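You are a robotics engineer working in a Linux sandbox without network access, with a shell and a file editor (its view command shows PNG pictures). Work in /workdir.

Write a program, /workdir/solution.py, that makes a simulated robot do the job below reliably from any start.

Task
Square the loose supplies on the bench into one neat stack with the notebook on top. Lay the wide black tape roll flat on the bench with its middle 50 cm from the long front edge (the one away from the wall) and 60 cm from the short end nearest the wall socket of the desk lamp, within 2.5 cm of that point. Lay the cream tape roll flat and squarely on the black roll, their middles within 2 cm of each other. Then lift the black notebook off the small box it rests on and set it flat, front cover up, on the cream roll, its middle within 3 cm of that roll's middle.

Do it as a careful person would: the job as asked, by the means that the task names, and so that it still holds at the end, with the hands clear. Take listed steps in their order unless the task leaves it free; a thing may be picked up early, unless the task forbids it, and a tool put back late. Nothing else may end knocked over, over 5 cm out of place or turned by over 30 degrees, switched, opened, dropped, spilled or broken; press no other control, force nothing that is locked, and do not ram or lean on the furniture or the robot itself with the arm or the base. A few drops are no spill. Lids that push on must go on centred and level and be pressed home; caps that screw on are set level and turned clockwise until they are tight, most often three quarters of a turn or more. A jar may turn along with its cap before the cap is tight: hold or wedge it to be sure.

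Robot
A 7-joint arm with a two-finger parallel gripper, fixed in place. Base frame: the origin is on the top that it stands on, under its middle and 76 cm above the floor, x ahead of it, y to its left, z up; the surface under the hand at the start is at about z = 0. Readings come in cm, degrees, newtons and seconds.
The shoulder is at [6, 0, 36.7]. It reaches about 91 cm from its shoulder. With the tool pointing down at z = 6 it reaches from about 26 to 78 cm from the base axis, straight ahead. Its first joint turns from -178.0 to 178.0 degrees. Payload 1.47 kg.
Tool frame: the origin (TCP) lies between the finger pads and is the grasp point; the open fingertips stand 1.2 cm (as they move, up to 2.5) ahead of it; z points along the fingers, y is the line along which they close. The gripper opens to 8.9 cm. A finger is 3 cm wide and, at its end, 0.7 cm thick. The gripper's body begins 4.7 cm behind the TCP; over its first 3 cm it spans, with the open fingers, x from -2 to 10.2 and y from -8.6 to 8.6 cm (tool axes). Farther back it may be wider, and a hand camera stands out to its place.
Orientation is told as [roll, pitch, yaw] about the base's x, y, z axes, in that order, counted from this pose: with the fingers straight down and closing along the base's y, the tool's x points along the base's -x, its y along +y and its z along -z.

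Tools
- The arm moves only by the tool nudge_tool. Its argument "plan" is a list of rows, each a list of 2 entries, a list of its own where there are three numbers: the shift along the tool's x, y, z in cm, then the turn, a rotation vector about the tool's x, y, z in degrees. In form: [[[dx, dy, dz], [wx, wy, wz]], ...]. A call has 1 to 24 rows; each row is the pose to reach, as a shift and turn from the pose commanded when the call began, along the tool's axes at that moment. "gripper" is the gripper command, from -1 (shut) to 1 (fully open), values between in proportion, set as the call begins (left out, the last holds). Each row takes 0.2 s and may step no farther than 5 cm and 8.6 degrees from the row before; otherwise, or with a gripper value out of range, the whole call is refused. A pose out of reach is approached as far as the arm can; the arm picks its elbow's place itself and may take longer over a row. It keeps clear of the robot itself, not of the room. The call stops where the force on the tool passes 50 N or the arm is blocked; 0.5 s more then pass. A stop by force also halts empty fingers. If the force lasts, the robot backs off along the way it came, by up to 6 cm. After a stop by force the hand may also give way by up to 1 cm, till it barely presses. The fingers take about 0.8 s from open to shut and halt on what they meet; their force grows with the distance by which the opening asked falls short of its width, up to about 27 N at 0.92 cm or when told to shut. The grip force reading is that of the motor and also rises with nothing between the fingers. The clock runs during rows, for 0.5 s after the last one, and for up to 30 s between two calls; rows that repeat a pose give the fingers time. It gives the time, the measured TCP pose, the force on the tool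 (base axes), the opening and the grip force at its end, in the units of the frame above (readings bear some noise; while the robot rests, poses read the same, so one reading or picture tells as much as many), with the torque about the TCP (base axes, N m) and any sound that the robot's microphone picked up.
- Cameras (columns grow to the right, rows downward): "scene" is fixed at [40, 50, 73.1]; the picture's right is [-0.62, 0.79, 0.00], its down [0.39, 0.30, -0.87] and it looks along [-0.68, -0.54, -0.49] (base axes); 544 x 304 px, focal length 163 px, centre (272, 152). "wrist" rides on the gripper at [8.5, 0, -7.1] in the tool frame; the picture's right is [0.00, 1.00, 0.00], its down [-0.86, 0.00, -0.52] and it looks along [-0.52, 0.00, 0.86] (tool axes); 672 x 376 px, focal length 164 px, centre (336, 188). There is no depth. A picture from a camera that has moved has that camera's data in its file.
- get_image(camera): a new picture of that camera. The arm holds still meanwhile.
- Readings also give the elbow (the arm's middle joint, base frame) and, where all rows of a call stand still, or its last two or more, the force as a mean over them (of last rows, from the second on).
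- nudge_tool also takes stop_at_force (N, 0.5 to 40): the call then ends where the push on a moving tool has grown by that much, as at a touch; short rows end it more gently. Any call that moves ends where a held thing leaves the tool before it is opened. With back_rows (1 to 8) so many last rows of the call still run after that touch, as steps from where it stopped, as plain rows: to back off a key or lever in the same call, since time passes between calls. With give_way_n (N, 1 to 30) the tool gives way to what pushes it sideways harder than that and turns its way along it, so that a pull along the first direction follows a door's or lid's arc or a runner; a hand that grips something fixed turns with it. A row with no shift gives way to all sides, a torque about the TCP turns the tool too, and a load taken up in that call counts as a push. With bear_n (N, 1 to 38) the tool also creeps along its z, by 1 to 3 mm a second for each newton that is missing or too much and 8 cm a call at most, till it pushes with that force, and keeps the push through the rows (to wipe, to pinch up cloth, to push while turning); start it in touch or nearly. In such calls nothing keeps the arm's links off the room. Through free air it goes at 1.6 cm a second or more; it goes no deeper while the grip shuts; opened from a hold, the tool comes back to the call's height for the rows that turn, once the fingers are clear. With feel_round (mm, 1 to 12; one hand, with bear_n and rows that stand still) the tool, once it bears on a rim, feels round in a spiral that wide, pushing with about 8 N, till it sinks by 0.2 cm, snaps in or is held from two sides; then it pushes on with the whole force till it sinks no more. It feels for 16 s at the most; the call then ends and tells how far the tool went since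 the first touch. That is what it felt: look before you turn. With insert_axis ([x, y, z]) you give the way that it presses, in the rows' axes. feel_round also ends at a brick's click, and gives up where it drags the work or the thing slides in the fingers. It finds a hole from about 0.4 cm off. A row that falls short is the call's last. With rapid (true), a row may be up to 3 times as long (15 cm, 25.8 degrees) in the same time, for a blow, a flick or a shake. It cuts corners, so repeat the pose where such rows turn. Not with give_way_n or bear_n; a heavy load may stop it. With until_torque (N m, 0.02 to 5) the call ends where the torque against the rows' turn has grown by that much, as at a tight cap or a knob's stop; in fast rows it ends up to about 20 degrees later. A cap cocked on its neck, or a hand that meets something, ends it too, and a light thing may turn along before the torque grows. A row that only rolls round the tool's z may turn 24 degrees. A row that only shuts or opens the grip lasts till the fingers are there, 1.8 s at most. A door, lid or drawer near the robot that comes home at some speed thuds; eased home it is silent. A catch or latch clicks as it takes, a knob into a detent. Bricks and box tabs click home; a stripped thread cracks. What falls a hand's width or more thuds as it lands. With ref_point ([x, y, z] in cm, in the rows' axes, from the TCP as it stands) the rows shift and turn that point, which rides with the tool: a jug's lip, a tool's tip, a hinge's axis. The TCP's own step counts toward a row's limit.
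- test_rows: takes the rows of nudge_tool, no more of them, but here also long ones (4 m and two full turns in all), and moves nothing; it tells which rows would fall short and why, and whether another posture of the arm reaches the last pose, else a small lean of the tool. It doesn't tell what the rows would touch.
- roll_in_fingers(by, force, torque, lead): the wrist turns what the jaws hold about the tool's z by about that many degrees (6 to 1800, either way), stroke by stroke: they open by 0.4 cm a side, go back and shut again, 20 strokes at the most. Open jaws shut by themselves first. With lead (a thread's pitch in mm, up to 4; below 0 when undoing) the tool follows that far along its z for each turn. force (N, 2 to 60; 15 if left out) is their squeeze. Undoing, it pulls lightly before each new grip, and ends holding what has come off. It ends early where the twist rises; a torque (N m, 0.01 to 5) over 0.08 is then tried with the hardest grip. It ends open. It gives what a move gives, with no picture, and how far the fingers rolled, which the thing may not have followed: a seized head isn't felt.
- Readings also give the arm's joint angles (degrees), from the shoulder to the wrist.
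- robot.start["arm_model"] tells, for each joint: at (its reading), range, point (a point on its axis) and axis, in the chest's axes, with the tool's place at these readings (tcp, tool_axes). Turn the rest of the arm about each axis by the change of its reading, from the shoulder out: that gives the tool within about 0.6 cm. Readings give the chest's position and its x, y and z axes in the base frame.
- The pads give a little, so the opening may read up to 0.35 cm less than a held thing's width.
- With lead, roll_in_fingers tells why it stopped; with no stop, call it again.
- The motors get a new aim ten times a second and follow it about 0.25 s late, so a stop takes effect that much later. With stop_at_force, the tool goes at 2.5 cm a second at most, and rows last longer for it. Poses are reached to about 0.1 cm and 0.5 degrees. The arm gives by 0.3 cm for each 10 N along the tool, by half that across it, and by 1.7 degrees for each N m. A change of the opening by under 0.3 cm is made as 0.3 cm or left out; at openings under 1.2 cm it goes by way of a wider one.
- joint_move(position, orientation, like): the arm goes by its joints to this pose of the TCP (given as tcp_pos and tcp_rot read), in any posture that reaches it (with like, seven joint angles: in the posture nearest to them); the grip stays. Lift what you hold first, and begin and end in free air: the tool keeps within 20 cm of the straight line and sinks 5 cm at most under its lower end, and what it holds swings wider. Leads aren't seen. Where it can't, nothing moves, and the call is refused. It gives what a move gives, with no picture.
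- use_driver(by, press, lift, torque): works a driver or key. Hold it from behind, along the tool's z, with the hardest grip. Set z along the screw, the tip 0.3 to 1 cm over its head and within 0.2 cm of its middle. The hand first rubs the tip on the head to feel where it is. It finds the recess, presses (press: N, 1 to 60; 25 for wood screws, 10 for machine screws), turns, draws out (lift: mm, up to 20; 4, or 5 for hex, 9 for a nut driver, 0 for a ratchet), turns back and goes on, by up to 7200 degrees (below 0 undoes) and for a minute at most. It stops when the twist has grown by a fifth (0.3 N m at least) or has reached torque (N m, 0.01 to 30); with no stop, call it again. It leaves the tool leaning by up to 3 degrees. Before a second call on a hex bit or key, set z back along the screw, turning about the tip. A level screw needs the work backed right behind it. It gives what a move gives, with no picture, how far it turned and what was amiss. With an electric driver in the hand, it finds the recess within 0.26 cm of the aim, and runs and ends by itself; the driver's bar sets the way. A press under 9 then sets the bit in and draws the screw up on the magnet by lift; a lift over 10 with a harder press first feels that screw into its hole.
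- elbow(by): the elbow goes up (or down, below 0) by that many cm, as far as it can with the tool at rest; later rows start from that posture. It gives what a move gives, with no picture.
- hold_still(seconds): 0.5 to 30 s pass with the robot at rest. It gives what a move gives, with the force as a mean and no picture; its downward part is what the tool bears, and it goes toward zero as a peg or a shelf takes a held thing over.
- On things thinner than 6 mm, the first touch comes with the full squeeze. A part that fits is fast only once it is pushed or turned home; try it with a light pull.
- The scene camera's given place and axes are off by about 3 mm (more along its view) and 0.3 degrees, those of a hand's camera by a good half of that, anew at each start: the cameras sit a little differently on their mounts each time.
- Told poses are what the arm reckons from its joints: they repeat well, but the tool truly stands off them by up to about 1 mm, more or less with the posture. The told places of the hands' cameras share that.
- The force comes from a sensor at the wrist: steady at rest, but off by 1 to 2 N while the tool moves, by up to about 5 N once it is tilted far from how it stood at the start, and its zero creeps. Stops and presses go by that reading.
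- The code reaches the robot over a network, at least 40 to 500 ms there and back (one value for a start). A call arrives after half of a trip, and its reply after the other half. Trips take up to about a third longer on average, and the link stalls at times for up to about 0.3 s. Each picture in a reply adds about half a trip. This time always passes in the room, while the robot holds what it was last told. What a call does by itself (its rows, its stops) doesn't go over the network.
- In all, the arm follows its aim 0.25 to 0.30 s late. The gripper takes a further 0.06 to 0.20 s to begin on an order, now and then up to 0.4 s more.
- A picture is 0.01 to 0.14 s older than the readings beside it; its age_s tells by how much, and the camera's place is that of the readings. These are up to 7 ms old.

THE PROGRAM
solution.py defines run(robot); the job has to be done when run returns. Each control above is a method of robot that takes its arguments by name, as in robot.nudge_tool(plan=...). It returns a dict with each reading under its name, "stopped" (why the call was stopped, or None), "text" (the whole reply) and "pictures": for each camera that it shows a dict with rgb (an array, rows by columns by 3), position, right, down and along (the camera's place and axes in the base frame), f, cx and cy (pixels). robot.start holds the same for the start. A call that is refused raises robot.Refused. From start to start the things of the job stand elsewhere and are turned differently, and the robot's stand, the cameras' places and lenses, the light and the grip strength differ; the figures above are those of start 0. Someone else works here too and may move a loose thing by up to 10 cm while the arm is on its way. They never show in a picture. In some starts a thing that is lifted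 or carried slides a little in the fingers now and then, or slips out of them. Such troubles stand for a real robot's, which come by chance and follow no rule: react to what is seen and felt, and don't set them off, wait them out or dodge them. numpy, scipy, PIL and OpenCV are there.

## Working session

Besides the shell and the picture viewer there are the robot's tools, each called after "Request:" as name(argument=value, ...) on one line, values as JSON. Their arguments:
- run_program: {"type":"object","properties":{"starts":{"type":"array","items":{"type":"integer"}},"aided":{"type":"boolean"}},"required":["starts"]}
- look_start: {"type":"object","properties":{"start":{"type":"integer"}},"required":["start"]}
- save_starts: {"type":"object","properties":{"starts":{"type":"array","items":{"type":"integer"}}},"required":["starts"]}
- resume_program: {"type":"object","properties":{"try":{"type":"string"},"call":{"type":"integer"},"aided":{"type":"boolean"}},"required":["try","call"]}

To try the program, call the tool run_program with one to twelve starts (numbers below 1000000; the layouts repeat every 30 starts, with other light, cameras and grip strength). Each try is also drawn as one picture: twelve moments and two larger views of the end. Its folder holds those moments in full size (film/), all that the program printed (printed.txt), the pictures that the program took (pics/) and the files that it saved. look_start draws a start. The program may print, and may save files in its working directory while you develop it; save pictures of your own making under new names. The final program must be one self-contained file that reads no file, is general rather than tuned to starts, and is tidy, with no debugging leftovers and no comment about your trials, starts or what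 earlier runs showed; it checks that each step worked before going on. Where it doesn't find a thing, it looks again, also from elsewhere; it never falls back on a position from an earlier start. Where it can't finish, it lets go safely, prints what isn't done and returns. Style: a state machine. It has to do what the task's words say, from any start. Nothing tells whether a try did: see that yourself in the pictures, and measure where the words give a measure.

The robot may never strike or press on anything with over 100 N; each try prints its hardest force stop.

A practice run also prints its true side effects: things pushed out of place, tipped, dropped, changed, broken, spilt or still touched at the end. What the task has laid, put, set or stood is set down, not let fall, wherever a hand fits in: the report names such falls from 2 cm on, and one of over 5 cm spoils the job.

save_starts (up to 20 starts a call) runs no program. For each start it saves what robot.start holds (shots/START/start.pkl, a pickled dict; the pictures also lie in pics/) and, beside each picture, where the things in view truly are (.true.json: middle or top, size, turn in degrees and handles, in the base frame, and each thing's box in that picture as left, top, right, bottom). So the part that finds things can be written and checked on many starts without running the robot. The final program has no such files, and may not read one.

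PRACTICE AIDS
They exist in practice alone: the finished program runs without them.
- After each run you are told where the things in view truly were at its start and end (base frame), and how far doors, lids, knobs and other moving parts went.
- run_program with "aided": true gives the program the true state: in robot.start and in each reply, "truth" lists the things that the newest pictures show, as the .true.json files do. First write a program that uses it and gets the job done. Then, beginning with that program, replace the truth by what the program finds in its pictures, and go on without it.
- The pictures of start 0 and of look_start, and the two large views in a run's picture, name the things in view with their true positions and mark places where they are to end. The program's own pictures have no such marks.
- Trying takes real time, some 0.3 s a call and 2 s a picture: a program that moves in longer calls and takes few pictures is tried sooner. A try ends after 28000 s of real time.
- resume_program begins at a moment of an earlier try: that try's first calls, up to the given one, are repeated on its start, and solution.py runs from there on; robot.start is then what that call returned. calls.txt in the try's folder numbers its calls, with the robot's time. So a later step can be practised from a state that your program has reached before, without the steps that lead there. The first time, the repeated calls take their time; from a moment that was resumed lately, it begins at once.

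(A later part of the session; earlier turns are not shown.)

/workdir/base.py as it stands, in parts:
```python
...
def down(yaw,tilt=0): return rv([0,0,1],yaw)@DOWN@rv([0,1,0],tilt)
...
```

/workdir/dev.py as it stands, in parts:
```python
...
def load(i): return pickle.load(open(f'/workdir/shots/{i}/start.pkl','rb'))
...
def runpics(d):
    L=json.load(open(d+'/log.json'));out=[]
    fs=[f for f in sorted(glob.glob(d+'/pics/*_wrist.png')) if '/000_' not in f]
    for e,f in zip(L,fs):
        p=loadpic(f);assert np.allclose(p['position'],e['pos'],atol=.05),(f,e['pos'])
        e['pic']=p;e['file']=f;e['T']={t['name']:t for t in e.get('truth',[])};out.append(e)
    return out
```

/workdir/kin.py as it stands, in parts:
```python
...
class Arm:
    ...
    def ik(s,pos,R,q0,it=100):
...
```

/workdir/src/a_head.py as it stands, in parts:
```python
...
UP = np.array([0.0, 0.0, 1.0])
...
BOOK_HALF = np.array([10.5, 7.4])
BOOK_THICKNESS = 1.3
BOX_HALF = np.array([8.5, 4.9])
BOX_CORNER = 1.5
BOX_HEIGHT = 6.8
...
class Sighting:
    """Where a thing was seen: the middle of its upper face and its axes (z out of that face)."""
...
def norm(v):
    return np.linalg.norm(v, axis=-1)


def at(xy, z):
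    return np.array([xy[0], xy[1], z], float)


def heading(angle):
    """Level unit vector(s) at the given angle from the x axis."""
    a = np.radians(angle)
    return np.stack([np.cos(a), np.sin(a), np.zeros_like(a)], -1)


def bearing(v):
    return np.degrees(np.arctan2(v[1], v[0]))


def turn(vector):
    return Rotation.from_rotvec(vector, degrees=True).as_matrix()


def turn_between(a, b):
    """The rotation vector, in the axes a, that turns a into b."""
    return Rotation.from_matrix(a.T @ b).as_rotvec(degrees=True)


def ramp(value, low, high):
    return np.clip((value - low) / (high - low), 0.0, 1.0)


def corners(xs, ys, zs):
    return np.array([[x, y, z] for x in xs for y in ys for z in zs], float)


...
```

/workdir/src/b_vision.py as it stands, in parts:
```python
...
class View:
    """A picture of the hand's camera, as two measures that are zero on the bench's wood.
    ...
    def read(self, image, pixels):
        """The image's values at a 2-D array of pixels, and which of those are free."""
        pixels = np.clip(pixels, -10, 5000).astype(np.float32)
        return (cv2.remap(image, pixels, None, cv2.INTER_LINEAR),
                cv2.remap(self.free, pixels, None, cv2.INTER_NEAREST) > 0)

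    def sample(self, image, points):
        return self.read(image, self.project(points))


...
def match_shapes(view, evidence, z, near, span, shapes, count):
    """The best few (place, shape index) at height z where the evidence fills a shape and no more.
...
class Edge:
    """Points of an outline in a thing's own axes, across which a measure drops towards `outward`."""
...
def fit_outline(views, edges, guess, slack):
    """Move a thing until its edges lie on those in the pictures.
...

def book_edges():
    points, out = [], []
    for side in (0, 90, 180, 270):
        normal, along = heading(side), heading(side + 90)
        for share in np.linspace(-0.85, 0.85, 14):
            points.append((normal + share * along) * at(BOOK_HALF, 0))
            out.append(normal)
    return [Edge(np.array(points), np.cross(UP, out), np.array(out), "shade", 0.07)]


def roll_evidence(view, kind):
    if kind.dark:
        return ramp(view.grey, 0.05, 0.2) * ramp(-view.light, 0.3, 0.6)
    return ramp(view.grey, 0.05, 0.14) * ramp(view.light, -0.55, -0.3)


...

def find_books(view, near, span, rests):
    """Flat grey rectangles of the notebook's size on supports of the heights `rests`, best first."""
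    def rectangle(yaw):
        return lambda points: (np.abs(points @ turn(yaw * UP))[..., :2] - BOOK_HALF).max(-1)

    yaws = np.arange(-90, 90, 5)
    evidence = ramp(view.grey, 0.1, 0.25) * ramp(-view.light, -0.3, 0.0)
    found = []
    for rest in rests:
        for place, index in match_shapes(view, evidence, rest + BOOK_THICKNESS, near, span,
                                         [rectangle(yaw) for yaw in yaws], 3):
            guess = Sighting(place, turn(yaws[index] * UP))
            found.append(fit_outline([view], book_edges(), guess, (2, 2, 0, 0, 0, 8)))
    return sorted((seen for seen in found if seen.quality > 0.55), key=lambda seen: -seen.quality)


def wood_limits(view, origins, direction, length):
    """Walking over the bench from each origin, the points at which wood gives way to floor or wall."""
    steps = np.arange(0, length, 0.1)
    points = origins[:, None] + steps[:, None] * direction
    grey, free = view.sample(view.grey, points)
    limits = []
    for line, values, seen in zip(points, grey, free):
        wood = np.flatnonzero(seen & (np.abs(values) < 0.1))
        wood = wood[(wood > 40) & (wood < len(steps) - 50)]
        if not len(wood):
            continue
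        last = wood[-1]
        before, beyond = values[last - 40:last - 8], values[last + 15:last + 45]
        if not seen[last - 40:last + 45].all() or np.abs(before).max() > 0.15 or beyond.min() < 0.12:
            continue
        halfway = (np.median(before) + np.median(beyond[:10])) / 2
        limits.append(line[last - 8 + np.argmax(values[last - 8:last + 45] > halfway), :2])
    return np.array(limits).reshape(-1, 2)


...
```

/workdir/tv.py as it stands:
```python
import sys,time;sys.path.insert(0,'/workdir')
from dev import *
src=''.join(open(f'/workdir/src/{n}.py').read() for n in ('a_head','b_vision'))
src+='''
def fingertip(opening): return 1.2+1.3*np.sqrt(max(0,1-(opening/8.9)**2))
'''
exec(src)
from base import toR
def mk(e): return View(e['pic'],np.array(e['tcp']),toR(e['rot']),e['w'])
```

View /workdir/pics/o1.png

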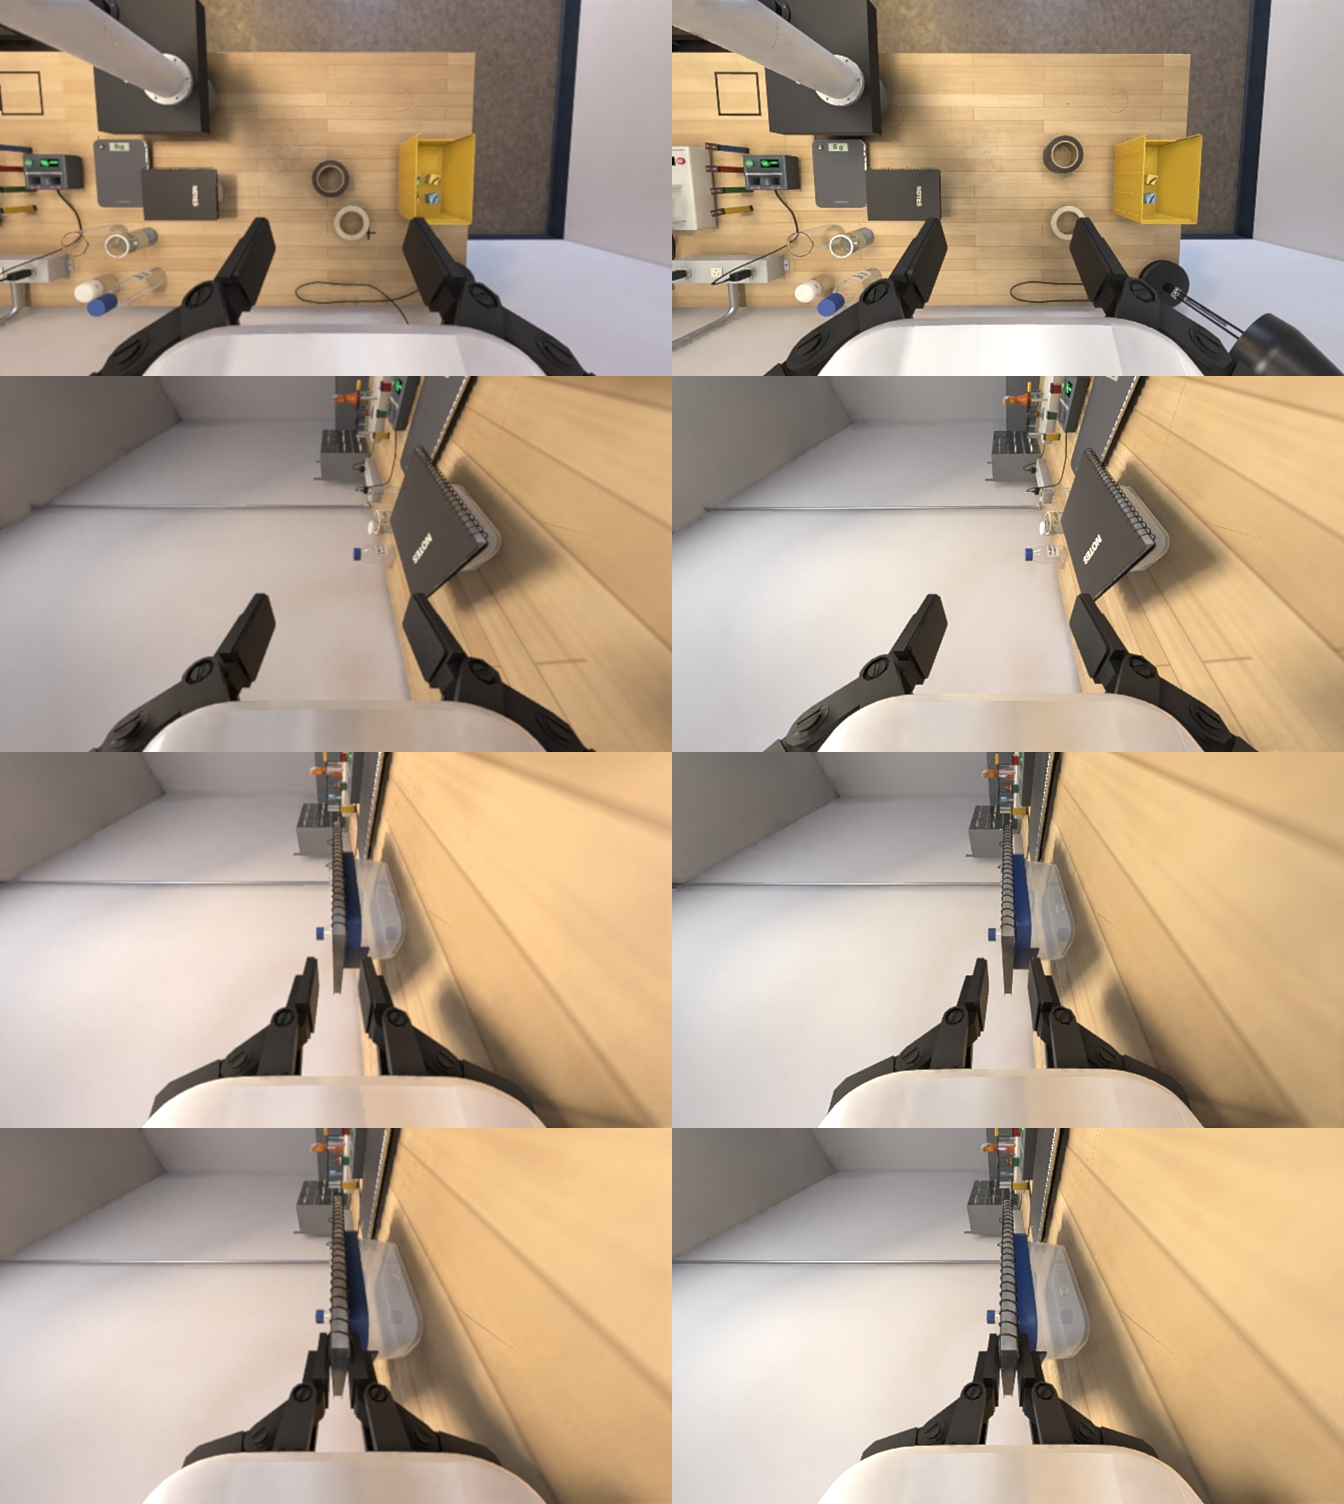

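```bash
cd /workdir; python3 - <<'EOF'
s=open('src/b_vision.py').read()
a=s.index('def book_edges');b=s.index('def roll_evidence')
s=s[:a]+'''def book_edges(view, seen):
    """The notebook's silhouette: the lower edge of the sides that face the camera, else the upper."""
    camera = (view.position - seen.top) @ seen.axes
    half = at(BOOK_HALF, 0)
    points, out = [], []
    for side in (0, 90, 180, 270):
        normal, along = heading(side), heading(side + 90)
        depth = BOOK_THICKNESS if (camera - normal * half) @ normal > 0 else 0
        for share in np.linspace(-0.85, 0.85, 14):
            points.append((normal + share * along) * half - depth * UP)
            out.append(normal)
    return [Edge(np.array(points), np.cross(UP, out), np.array(out), "shade", 0.07)]


'''+s[b:]
a=s.index('def find_books');b=s.index('def wood_limits')
s=s[:a]+'''def title_contrast(view, seen):
    """How much brighter than the cover around it the place of the front cover's title is."""
    def brightest(xs):
        values, free = view.sample(view.light, seen.place(corners(xs, np.linspace(-2.5, 2.5, 15), [0])).reshape(len(xs), -1, 3))
        return values.mean(1).max() if free.all() else np.nan

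    return np.nan_to_num(brightest(TITLE_OFFSET + np.linspace(-1, 1, 7)) - brightest(TITLE_OFFSET + np.array([-3, 3])))


def find_book(view, near, span, rests):
    """The notebook, flat and front cover up on a support of one of the heights `rests`.

    The sighting's x axis points to the end with the title, and its y axis to the spiral.
    """
    def rectangle(yaw):
        return lambda points: (np.abs(points @ turn(yaw * UP))[..., :2] - BOOK_HALF).max(-1)

    yaws = np.arange(-90, 90, 5)
    evidence = ramp(view.grey, 0.05, 0.2) * ramp(-view.light, -0.1, 0.3)
    found = []
    for rest in rests:
        for place, index in match_shapes(view, evidence, rest + BOOK_THICKNESS, near, span,
                                         [rectangle(yaw) for yaw in yaws], 4):
            guess = Sighting(place, turn(yaws[index] * UP))
            seen = fit_outline([view], book_edges(view, guess), guess, (2, 2, 0.3, 0, 0, 8))
            found += [seen, Sighting(seen.top, seen.axes @ turn(180 * UP), seen.quality)]
    found = [seen for seen in found if seen.quality > 0.6 and title_contrast(view, seen) > 0.1]
    return max(found, key=lambda seen: seen.quality, default=None)


'''+s[b:]
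open('src/b_vision.py','w').write(s)
s=open('src/a_head.py').read()
s=s.replace('BOOK_THICKNESS = 1.3\n','BOOK_THICKNESS = 1.3\nTITLE_OFFSET = 4.7\n')
open('src/a_head.py','w').write(s)
EOF
cat > t_nb2.py <<'EOF'
from tv import *
import sys
for tag in ['survey','nb','level high','nb placed','final']:
  print(tag)
  for i in range(0,12):
    L=runpics(f'runs/007_start{i}')
    e=[e for e in L if e['tag']==tag][0]
    if 'notebook' not in e['T']: continue
    nb=e['T']['notebook'];c=np.array(nb['centre']);v=mk(e);ax=turn((nb['yaw']+90)*UP)
    g=Sighting(c+ax@[0,-.35,.65],ax)
    s=fit_outline([v],book_edges(v,g),g,(2,2,1,0,0,8))
    t=time.time();b=find_book(v,c[:2],35,[c[2]-.65]);t=time.time()-t
    print(i,np.round(s.top-g.top,2),round(s.quality,2),round(title_contrast(v,s),2),'|',b and (np.round(b.top-g.top,1).tolist(),round(b.quality,2),round(bearing(b.axes[:,0])-bearing(ax[:,0]),1)),round(t,2))
EOF
python3 t_nb2.py | sed 's/np.float64//g'; python3 -c "
from dev import *
for i in range(0,30,2):
    s=load(i);print(i,s['tcp_pos'],s['tcp_rot'],np.round(s['joint angles']))
print(s['arm_model']['range'])
"
```

```text
survey
0 [ 0.16 -0.11 -0.58] 0.98 0.8 | ([0.2, -0.1, -0.6], (0.98), (0.2)) 0.39
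1 [0.17 0.08 0.35] 0.96 0.84 | ([0.1, 0.1, 0.3], (0.96), (0.4)) 0.39
2 [ 0.16  0.31 -0.54] 0.95 0.79 | ([0.2, 0.3, -0.5], (0.96), (-0.1)) 0.39
3 [ 0.38  0.19 -0.57] 0.9 0.74 | ([0.4, 0.2, -0.5], (0.9), (1.0)) 0.4
4 [ 0.04 -0.11  0.14] 1.0 0.72 | ([0.0, -0.1, 0.1], (1.0), (0.4)) 0.4
5 [ 0.23  0.22 -0.07] 0.96 0.77 | ([0.2, 0.2, -0.1], (0.96), (0.0)) 0.39
6 [ 0.28  0.22 -0.06] 0.98 0.74 | ([0.3, 0.2, -0.1], (0.98), (0.5)) 0.4
7 [0.22 0.32 0.12] 0.98 0.72 | ([0.2, 0.3, 0.1], (0.98), (0.3)) 0.39
8 [ 0.38 -0.09 -0.3 ] 0.94 0.74 | ([0.4, -0.1, -0.3], (0.94), (0.8)) 0.39
9 [-0.   0.2 -0.6] 0.91 0.83 | ([0.0, 0.2, -0.6], (0.89), (0.0)) 0.39
10 [0.01 0.24 0.35] 0.94 0.75 | ([-0.0, 0.2, 0.3], (0.92), (0.5)) 0.42
11 [-0.15  0.05  0.15] 0.98 0.73 | ([-0.2, 0.0, 0.1], (0.98), (0.2)) 0.41
nb
0 [0.01 0.05 0.25] 0.8 0.52 | ([0.0, 0.1, 0.2], (0.82), (0.5)) 0.39
1 [0.03 0.44 0.78] 0.79 0.53 | ([0.0, 0.4, 0.8], (0.79), (0.4)) 0.39
2 [-0.05  0.12  0.08] 0.88 0.55 | ([-0.1, 0.1, 0.1], (0.88), (0.5)) 0.39
3 [0.04 0.29 0.2 ] 0.86 0.6 | ([0.0, 0.3, 0.2], (0.84), (0.2)) 0.39
4 [-0.13  0.04  0.64] 0.88 0.61 | ([-0.1, 0.0, 0.6], (0.86), (0.5)) 0.39
5 [0.02 0.29 0.42] 0.86 0.63 | ([0.0, 0.3, 0.4], (0.82), (0.4)) 0.36
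6 [0.   0.32 0.64] 0.8 0.6 | ([0.0, 0.3, 0.6], (0.8), (0.2)) 0.36
7 [-0.11  0.41  0.55] 0.88 0.56 | ([-0.1, 0.4, 0.5], (0.88), (0.0)) 0.35
8 [0.12 0.09 0.37] 0.84 0.63 | ([0.1, 0.1, 0.4], (0.82), (0.6)) 0.37
9 [-0.04  0.21  0.33] 0.88 0.56 | ([-0.0, 0.2, 0.3], (0.88), (0.5)) 0.38
10 [-0.35  0.41  0.5 ] 0.86 0.6 | ([-0.4, 0.4, 0.5], (0.86), (1.0)) 0.4
11 [-0.26  0.25  0.65] 0.79 0.62 | ([-0.3, 0.3, 0.7], (0.8), (0.4)) 0.4
level high
0 [-0.29 -0.32 -0.31] 0.92 0.8 | ([-0.3, -0.3, -0.3], (0.92), (0.3)) 0.38
1 [-0.07  0.4  -0.42] 0.9 0.83 | ([-0.1, 0.4, -0.4], (0.9), (0.2)) 0.4
2 [-0.65 -0.26 -0.31] 0.94 0.81 | ([-0.6, -0.3, -0.3], (0.94), (-0.2)) 0.4
3 [-0.5  -0.23 -0.36] 0.96 0.82 | ([-0.5, -0.2, -0.4], (0.96), (-0.1)) 0.4
4 [-0.16  0.05 -0.13] 0.92 0.81 | ([-0.2, 0.0, -0.1], (0.94), (0.1)) 0.4
5 [-0.25  0.22 -0.43] 0.9 0.83 | ([-0.3, 0.2, -0.4], (0.9), (0.2)) 0.4
6 [-0.35  0.27 -0.24] 0.9 0.81 | ([-0.3, 0.3, -0.2], (0.92), (-0.5)) 0.4
7 [-0.35  0.06 -0.16] 0.92 0.79 | ([-0.3, 0.1, -0.2], (0.92), (0.1)) 0.41
8 [-0.33 -0.02 -0.4 ] 0.9 0.83 | ([-0.3, -0.0, -0.4], (0.92), (0.2)) 0.4
9 [-0.44  0.02 -0.28] 0.92 0.82 | ([-0.4, 0.0, -0.3], (0.92), (-0.2)) 0.39
10 [-0.3   0.21  0.13] 0.9 0.81 | ([-0.3, 0.2, 0.1], (0.9), (0.2)) 0.4
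11 [-0.02  0.06 -0.05] 0.9 0.84 | ([0.0, 0.1, -0.0], (0.92), (0.1)) 0.39
nb placed
0 [ 0.22 -0.39 -0.41] 0.89 0.76 | ([0.2, -0.4, -0.4], (0.89), (0.2)) 0.38
1 [ 0.02  0.08 -0.56] 0.79 0.84 | ([-0.3, 0.2, -0.5], (0.82), (0.2)) 0.38
2 [-0.63 -1.35 -1.39] 0.24 -0.05 | None 0.39
3 [ 0.01 -0.53 -0.48] 0.89 0.79 | ([0.0, -0.5, -0.5], (0.89), (-0.5)) 0.37
4 [-0.13 -0.11 -0.18] 0.91 0.83 | ([-0.2, -0.1, -0.2], (0.91), (-0.0)) 0.4
5 [-0.24 -0.15 -0.52] 0.88 0.82 | ([-0.2, -0.1, -0.5], (0.88), (-0.6)) 0.36
6 [-0.42 -0.22 -0.17] 0.91 0.82 | ([-0.4, -0.2, -0.2], (0.88), (-0.8)) 0.36
7 [-0.21 -0.32 -0.28] 0.89 0.81 | ([-0.2, -0.3, -0.3], (0.89), (-0.5)) 0.38
8 [-0.06 -0.23 -0.43] 0.93 0.81 | ([-0.1, -0.2, -0.4], (0.93), (-0.6)) 0.41
9 [-0.24 -0.37 -0.28] 0.91 0.81 | ([-0.2, -0.4, -0.3], (0.91), (-0.2)) 0.42
10 [-0.3  -0.12  0.01] 0.89 0.82 | ([-0.3, -0.1, 0.0], (0.91), (-0.8)) 0.41
11 [-0.03  0.07 -0.1 ] 0.89 0.82 | ([-0.0, 0.1, -0.1], (0.89), (-0.9)) 0.41
final
0 [ 0.11 -0.26 -0.62] 1.0 0.82 | ([0.1, -0.3, -0.6], (1.0), (-0.0)) 0.41
1 [ 0.09  0.09 -0.04] 1.0 0.82 | ([0.1, 0.1, -0.0], (1.0), (0.4)) 0.4
2 [-0.59 -0.97  0.02] 0.3 0.86 | None 0.4
3 [ 0.09 -0.03 -0.81] 1.0 0.81 | ([0.1, -0.0, -0.8], (1.0), (-0.5)) 0.39
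4 [-0.09 -0.17 -0.27] 1.0 0.79 | ([-0.1, -0.2, -0.3], (1.0), (0.1)) 0.4
5 [ 0.05  0.04 -0.31] 1.0 0.82 | ([0.0, 0.0, -0.3], (1.0), (-0.4)) 0.4
6 [ 0.06  0.08 -0.15] 1.0 0.81 | ([0.1, 0.1, -0.2], (1.0), (0.1)) 0.4
7 [-0.13 -0.   -0.36] 1.0 0.8 | ([-0.1, -0.0, -0.3], (1.0), (-0.4)) 0.41
8 [ 0.2  -0.08 -0.47] 1.0 0.8 | ([0.2, -0.1, -0.5], (1.0), (-0.1)) 0.4
9 [ 0.07  0.03 -0.48] 1.0 0.84 | ([0.1, 0.0, -0.5], (1.0), (0.3)) 0.4
10 [-0.29  0.15 -0.37] 1.0 0.83 | ([-0.3, 0.1, -0.4], (1.0), (-0.4)) 0.38
11 [-0.24 -0.02 -0.18] 1.0 0.8 | ([-0.2, -0.0, -0.2], (1.0), (-0.5)) 0.4
0 [32.88, -40.99, 25.0] [0.0, 0.0, 0.0] [-52.   9.  -5. 119.   1.  52. 122.]
2 [42.19, -19.03, 32.94] [0.1, -0.2, -0.2] [-51. -12.  22. 129.   5.  63. 148.]
4 [53.44, -0.58, 22.55] [0.0, -0.1, 0.0] [ -74.   42.   83.  121.  -48.   63. -147.]
6 [45.33, -9.66, 30.25] [-0.1, -0.1, 0.2] [-103.  -54.   70.  128.   51.   81.  126.]
8 [18.37, -38.24, 29.03] [0.0, 0.0, 0.1] [-77. -10.   4. 134.   1.  56. 107.]
10 [37.44, -36.48, 31.47] [0.0, 0.0, 0.0] [-50.   3.   0. 116.   0.  62. 131.]
12 [45.64, -7.76, 28.03] [0.0, 0.0, 0.1] [-100.  -54.   73.  131.   53.   78.  128.]
14 [16.41, -37.19, 32.6] [-0.1, -0.1, -0.2] [-80. -16.   5. 134.   2.  62. 104.]
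16 [23.54, -31.0, 28.35] [0.0, 0.2, 0.1] [-67. -19.   6. 144.   2.  56. 118.]
18 [44.67, -12.16, 31.8] [0.0, 0.0, 0.0] [-106.  -53.   69.  127.   48.   82.  123.]
20 [27.13, -23.09, 29.07] [0.0, 0.0, -0.1] [-53. -29.   6. 150.   3.  59. 130.]
22 [47.39, 1.74, 32.09] [0.0, 0.0, -0.1] [  85.  -38.  -70.  126.  -38.   73. -147.]
24 [29.41, -23.93, 27.69] [0.0, 0.0, 0.0] [-51. -23.   5. 148.   2.  55. 132.]
26 [34.94, -27.63, 32.62] [0.0, 0.1, 0.1] [-50. -13.   6. 131.   2.  62. 135.]
28 [37.54, -23.09, 26.56] [0.0, 0.0, 0.0] [-48. -11.  11. 139.   3.  52. 142.]
[[-175.0, 175.0], [-116.0, 118.0], [-175.0, 175.0], [-3.0, 181.0], [-175.0, 175.0], [-95.0, 178.0], [-175.0, 175.0]]
```

```bash
cd /workdir; python3 -c "
from dev import *
print({tuple(np.round(load(i)['chest position'],1)) for i in range(30)})"
cat > src/c_hand.py <<'EOF'


# ------------------------------------------------------------------ the hand

class Setback(Exception):
    """A step did not work. The hand lets go, and the job goes on from what it then sees."""


def fingertip(opening):
    """How far the fingertips stand ahead of the TCP."""
    return 1.2 + 1.3 * np.sqrt(max(0.0, 1 - (opening / FULL_OPENING) ** 2))


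def upright(yaw, lean=0.0):
    """Tool axes with the fingers down; lean swings their tips toward the camera's side."""
    return turn(yaw * UP) @ FINGERS_DOWN @ turn([0, lean, 0])


def level(angle):
    """Tool axes of a level hand that comes from the given heading and shuts up and down."""
    y, z = -UP, -heading(angle)
    return np.c_[np.cross(y, z), y, z]


def stretch(position, axes):
    """The distance from the shoulder to the wrist with the tool at this pose."""
    span = position - WRIST_BEHIND * axes[:, 2] - SHOULDER
    along = span @ axes[:, 2]
    return np.hypot(along, norm(span - along * axes[:, 2]) - WRIST_ASIDE)


class Hand:
    """Moves in the base frame, and the latest readings."""

    def __init__(self, robot):
        self.robot = robot
        self.posture = None
        self.shut = False
        self._read(robot.start)

    def _read(self, reply):
        self.position = np.array(reply["tcp_pos"], float)
        self.axes = Rotation.from_euler("xyz", reply["tcp_rot"], degrees=True).as_matrix() @ FINGERS_DOWN
        self.opening = reply["gripper_width"]
        self.stopped = reply["stopped"]

    @property
    def holding(self):
        return self.shut and self.opening > 0.7

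    def look(self):
        picture = self.robot.get_image(camera="wrist")["pictures"]["wrist"]
        return View(picture, self.position, self.axes, self.opening)

    def grip(self, opening):
        """Open the fingers this wide; at zero they shut with their full force."""
        self._read(self.robot.nudge_tool(plan=[[[0, 0, 0], [0, 0, 0]]] * 2, gripper=2 * opening / FULL_OPENING - 1))
        self.shut = opening == 0

    def _follow_line(self, position, axes, **options):
        """Run rows along the straight way to a pose, until they end or are stopped."""
        held = self.holding
        step, twist = (2.0, 4.0) if held else (4.0, 8.0)
        while True:
            shift, spin = (position - self.position) @ self.axes, turn_between(self.axes, axes)
            count = int(max(norm(shift) / step, norm(spin) / twist)) + 1
            shares = np.arange(1, count + 1)[:MOST_ROWS] / count
            plan = [[(share * shift).tolist(), (share * spin).tolist()] for share in shares]
            start = self.position
            self._read(self.robot.nudge_tool(plan=plan, **options))
            if held and (not self.holding or "left the tool" in (self.stopped or "")):
                raise Setback("the thing slipped out of the fingers")
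            if self.stopped or count <= MOST_ROWS or norm(self.position - start - shares[-1] * self.axes @ shift) > 50:
                return

    def _is_at(self, position, axes):
        return norm(position - self.position) < 0.5 and norm(turn_between(self.axes, axes)) < 3

    def move(self, position, axes=None):
        """Go straight to a pose through free air."""
        axes = self.axes if axes is None else axes
        for _ in range(2):
            if not self._is_at(position, axes):
                self._follow_line(position, axes)
                if self.stopped:
                    break
        if not self._is_at(position, axes):
            raise Setback(f"the hand did not get to its aim ({self.stopped or 'it fell short'})")

    def feel_toward(self, position, force):
        """Go slowly toward a place, and tell whether something was in the way.

        The force reading wavers on the move, so a touch counts only if it comes again at once.
        """
        axes = self.axes
        self._follow_line(position, axes, stop_at_force=force)
        for _ in range(4):
            if not self.stopped:
                break
            touch = self.position
            self._follow_line(position, axes, stop_at_force=force)
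            if norm(self.position - touch) < 0.3:
                return True
        return bool(self.stopped) or not self._is_at(position, axes)

    def rise(self, z):
        if self.position[2] < z:
            self.move(at(self.position, z))

    def travel(self, position, axes):
        """Go to a pose over the top of all that stands on the bench, in the posture that suits it."""
        self.rise(TRAVEL_HEIGHT)
        posture = LEVEL_POSTURE if axes[2, 2] > -0.3 else UPRIGHT_POSTURE
        if posture is not self.posture:
            self._change_posture(posture)
        self.move(at(position, max(position[2], TRAVEL_HEIGHT)), axes)
        self.move(position, axes)

    def _change_posture(self, posture):
        joints, axes = posture
        self.move(at(self.position, max(self.position[2], 30)))
        self.move(TURNING_PLACE)
        orientation = Rotation.from_matrix(axes @ FINGERS_DOWN).as_euler("xyz", degrees=True)
        self._read(self.robot.joint_move(position=TURNING_PLACE.tolist(), orientation=orientation.tolist(), like=joints))
        if self.stopped:
            raise Setback(f"the arm could not change its posture ({self.stopped})")
        self.posture = posture


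UPRIGHT_POSTURE = ([-20, 10, 0, 110, 0, 70, -100], upright(-90))
LEVEL_POSTURE = ([-20, 50, 0, 110, -52, 100, -101], level(60))
EOF
python3 - <<'EOF'
from kin import *
from dev import load
from base import level as lv,down
a=Arm(load(0))
for p in ([42,-18,38],[38,-22,32],[35,-25,32],[30,-25,30],[40,-20,35]):
  for h in (24,50,60,80):
    q,ok=a.ik(np.array(p,float),lv(h),[-20,50,0,110,-52,100,-101]);print(p,h,ok,np.round(q))
  q,ok=a.ik(np.array(p,float),down(-90),[-20,10,0,110,0,70,-100]);print(p,'down',ok,np.round(q))
EOF
```

```text
{(np.float64(0.0), np.float64(-0.0), np.float64(36.7))}
[42, -18, 38] 24 True [  -7.   42.    5.   79.  -47.  141. -126.]
[42, -18, 38] 50 True [  -4.   26.   10.  105.  -59.  125. -127.]
[42, -18, 38] 60 True [  -3.   20.   12.  115.  -64.  119. -127.]
[42, -18, 38] 80 True [  -2.    6.   14.  134.  -74.  105. -128.]
[42, -18, 38] down True [ -23.  -15.   -3.  123.   -1.   71. -116.]
[38, -22, 32] 24 True [ -12.   40.    3.   91.  -45.  130. -120.]
[38, -22, 32] 50 True [  -8.   26.    8.  116.  -59.  115. -120.]
[38, -22, 32] 60 True [  -7.   21.    9.  125.  -64.  110. -119.]
[38, -22, 32] 80 True [  -6.    9.   11.  142.  -77.   99. -118.]
[38, -22, 32] down True [ -27.  -15.   -7.  134.   -2.   61. -123.]
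[35, -25, 32] 24 True [ -15.   36.    2.   99.  -47.  125. -120.]
[35, -25, 32] 50 True [ -11.   22.    6.  122.  -61.  111. -119.]
[35, -25, 32] 60 True [ -10.   16.    7.  131.  -67.  106. -119.]
[35, -25, 32] 80 True [  -8.    4.    8.  149.  -81.   95. -117.]
[35, -25, 32] down True [ -30.  -16.  -10.  135.   -3.   61. -128.]
[30, -25, 30] 24 True [ -17.   31.    2.  111.  -46.  119. -115.]
[30, -25, 30] 50 True [ -12.   18.    6.  132.  -60.  107. -114.]
[30, -25, 30] 60 True [ -11.   13.    7.  141.  -67.  103. -114.]
[30, -25, 30] 80 True [  -9.    1.    8.  158.  -81.   94. -112.]
[30, -25, 30] down True [ -32.  -23.  -13.  143.   -6.   59. -131.]
[40, -20, 35] 24 True [  -9.   41.    4.   86.  -45.  135. -123.]
[40, -20, 35] 50 True [  -6.   26.    9.  111.  -58.  120. -123.]
[40, -20, 35] 60 True [  -5.   20.   11.  120.  -64.  114. -123.]
[40, -20, 35] 80 True [  -4.    7.   13.  138.  -75.  102. -123.]
[40, -20, 35] down True [ -25.  -15.   -5.  129.   -1.   66. -119.]
```

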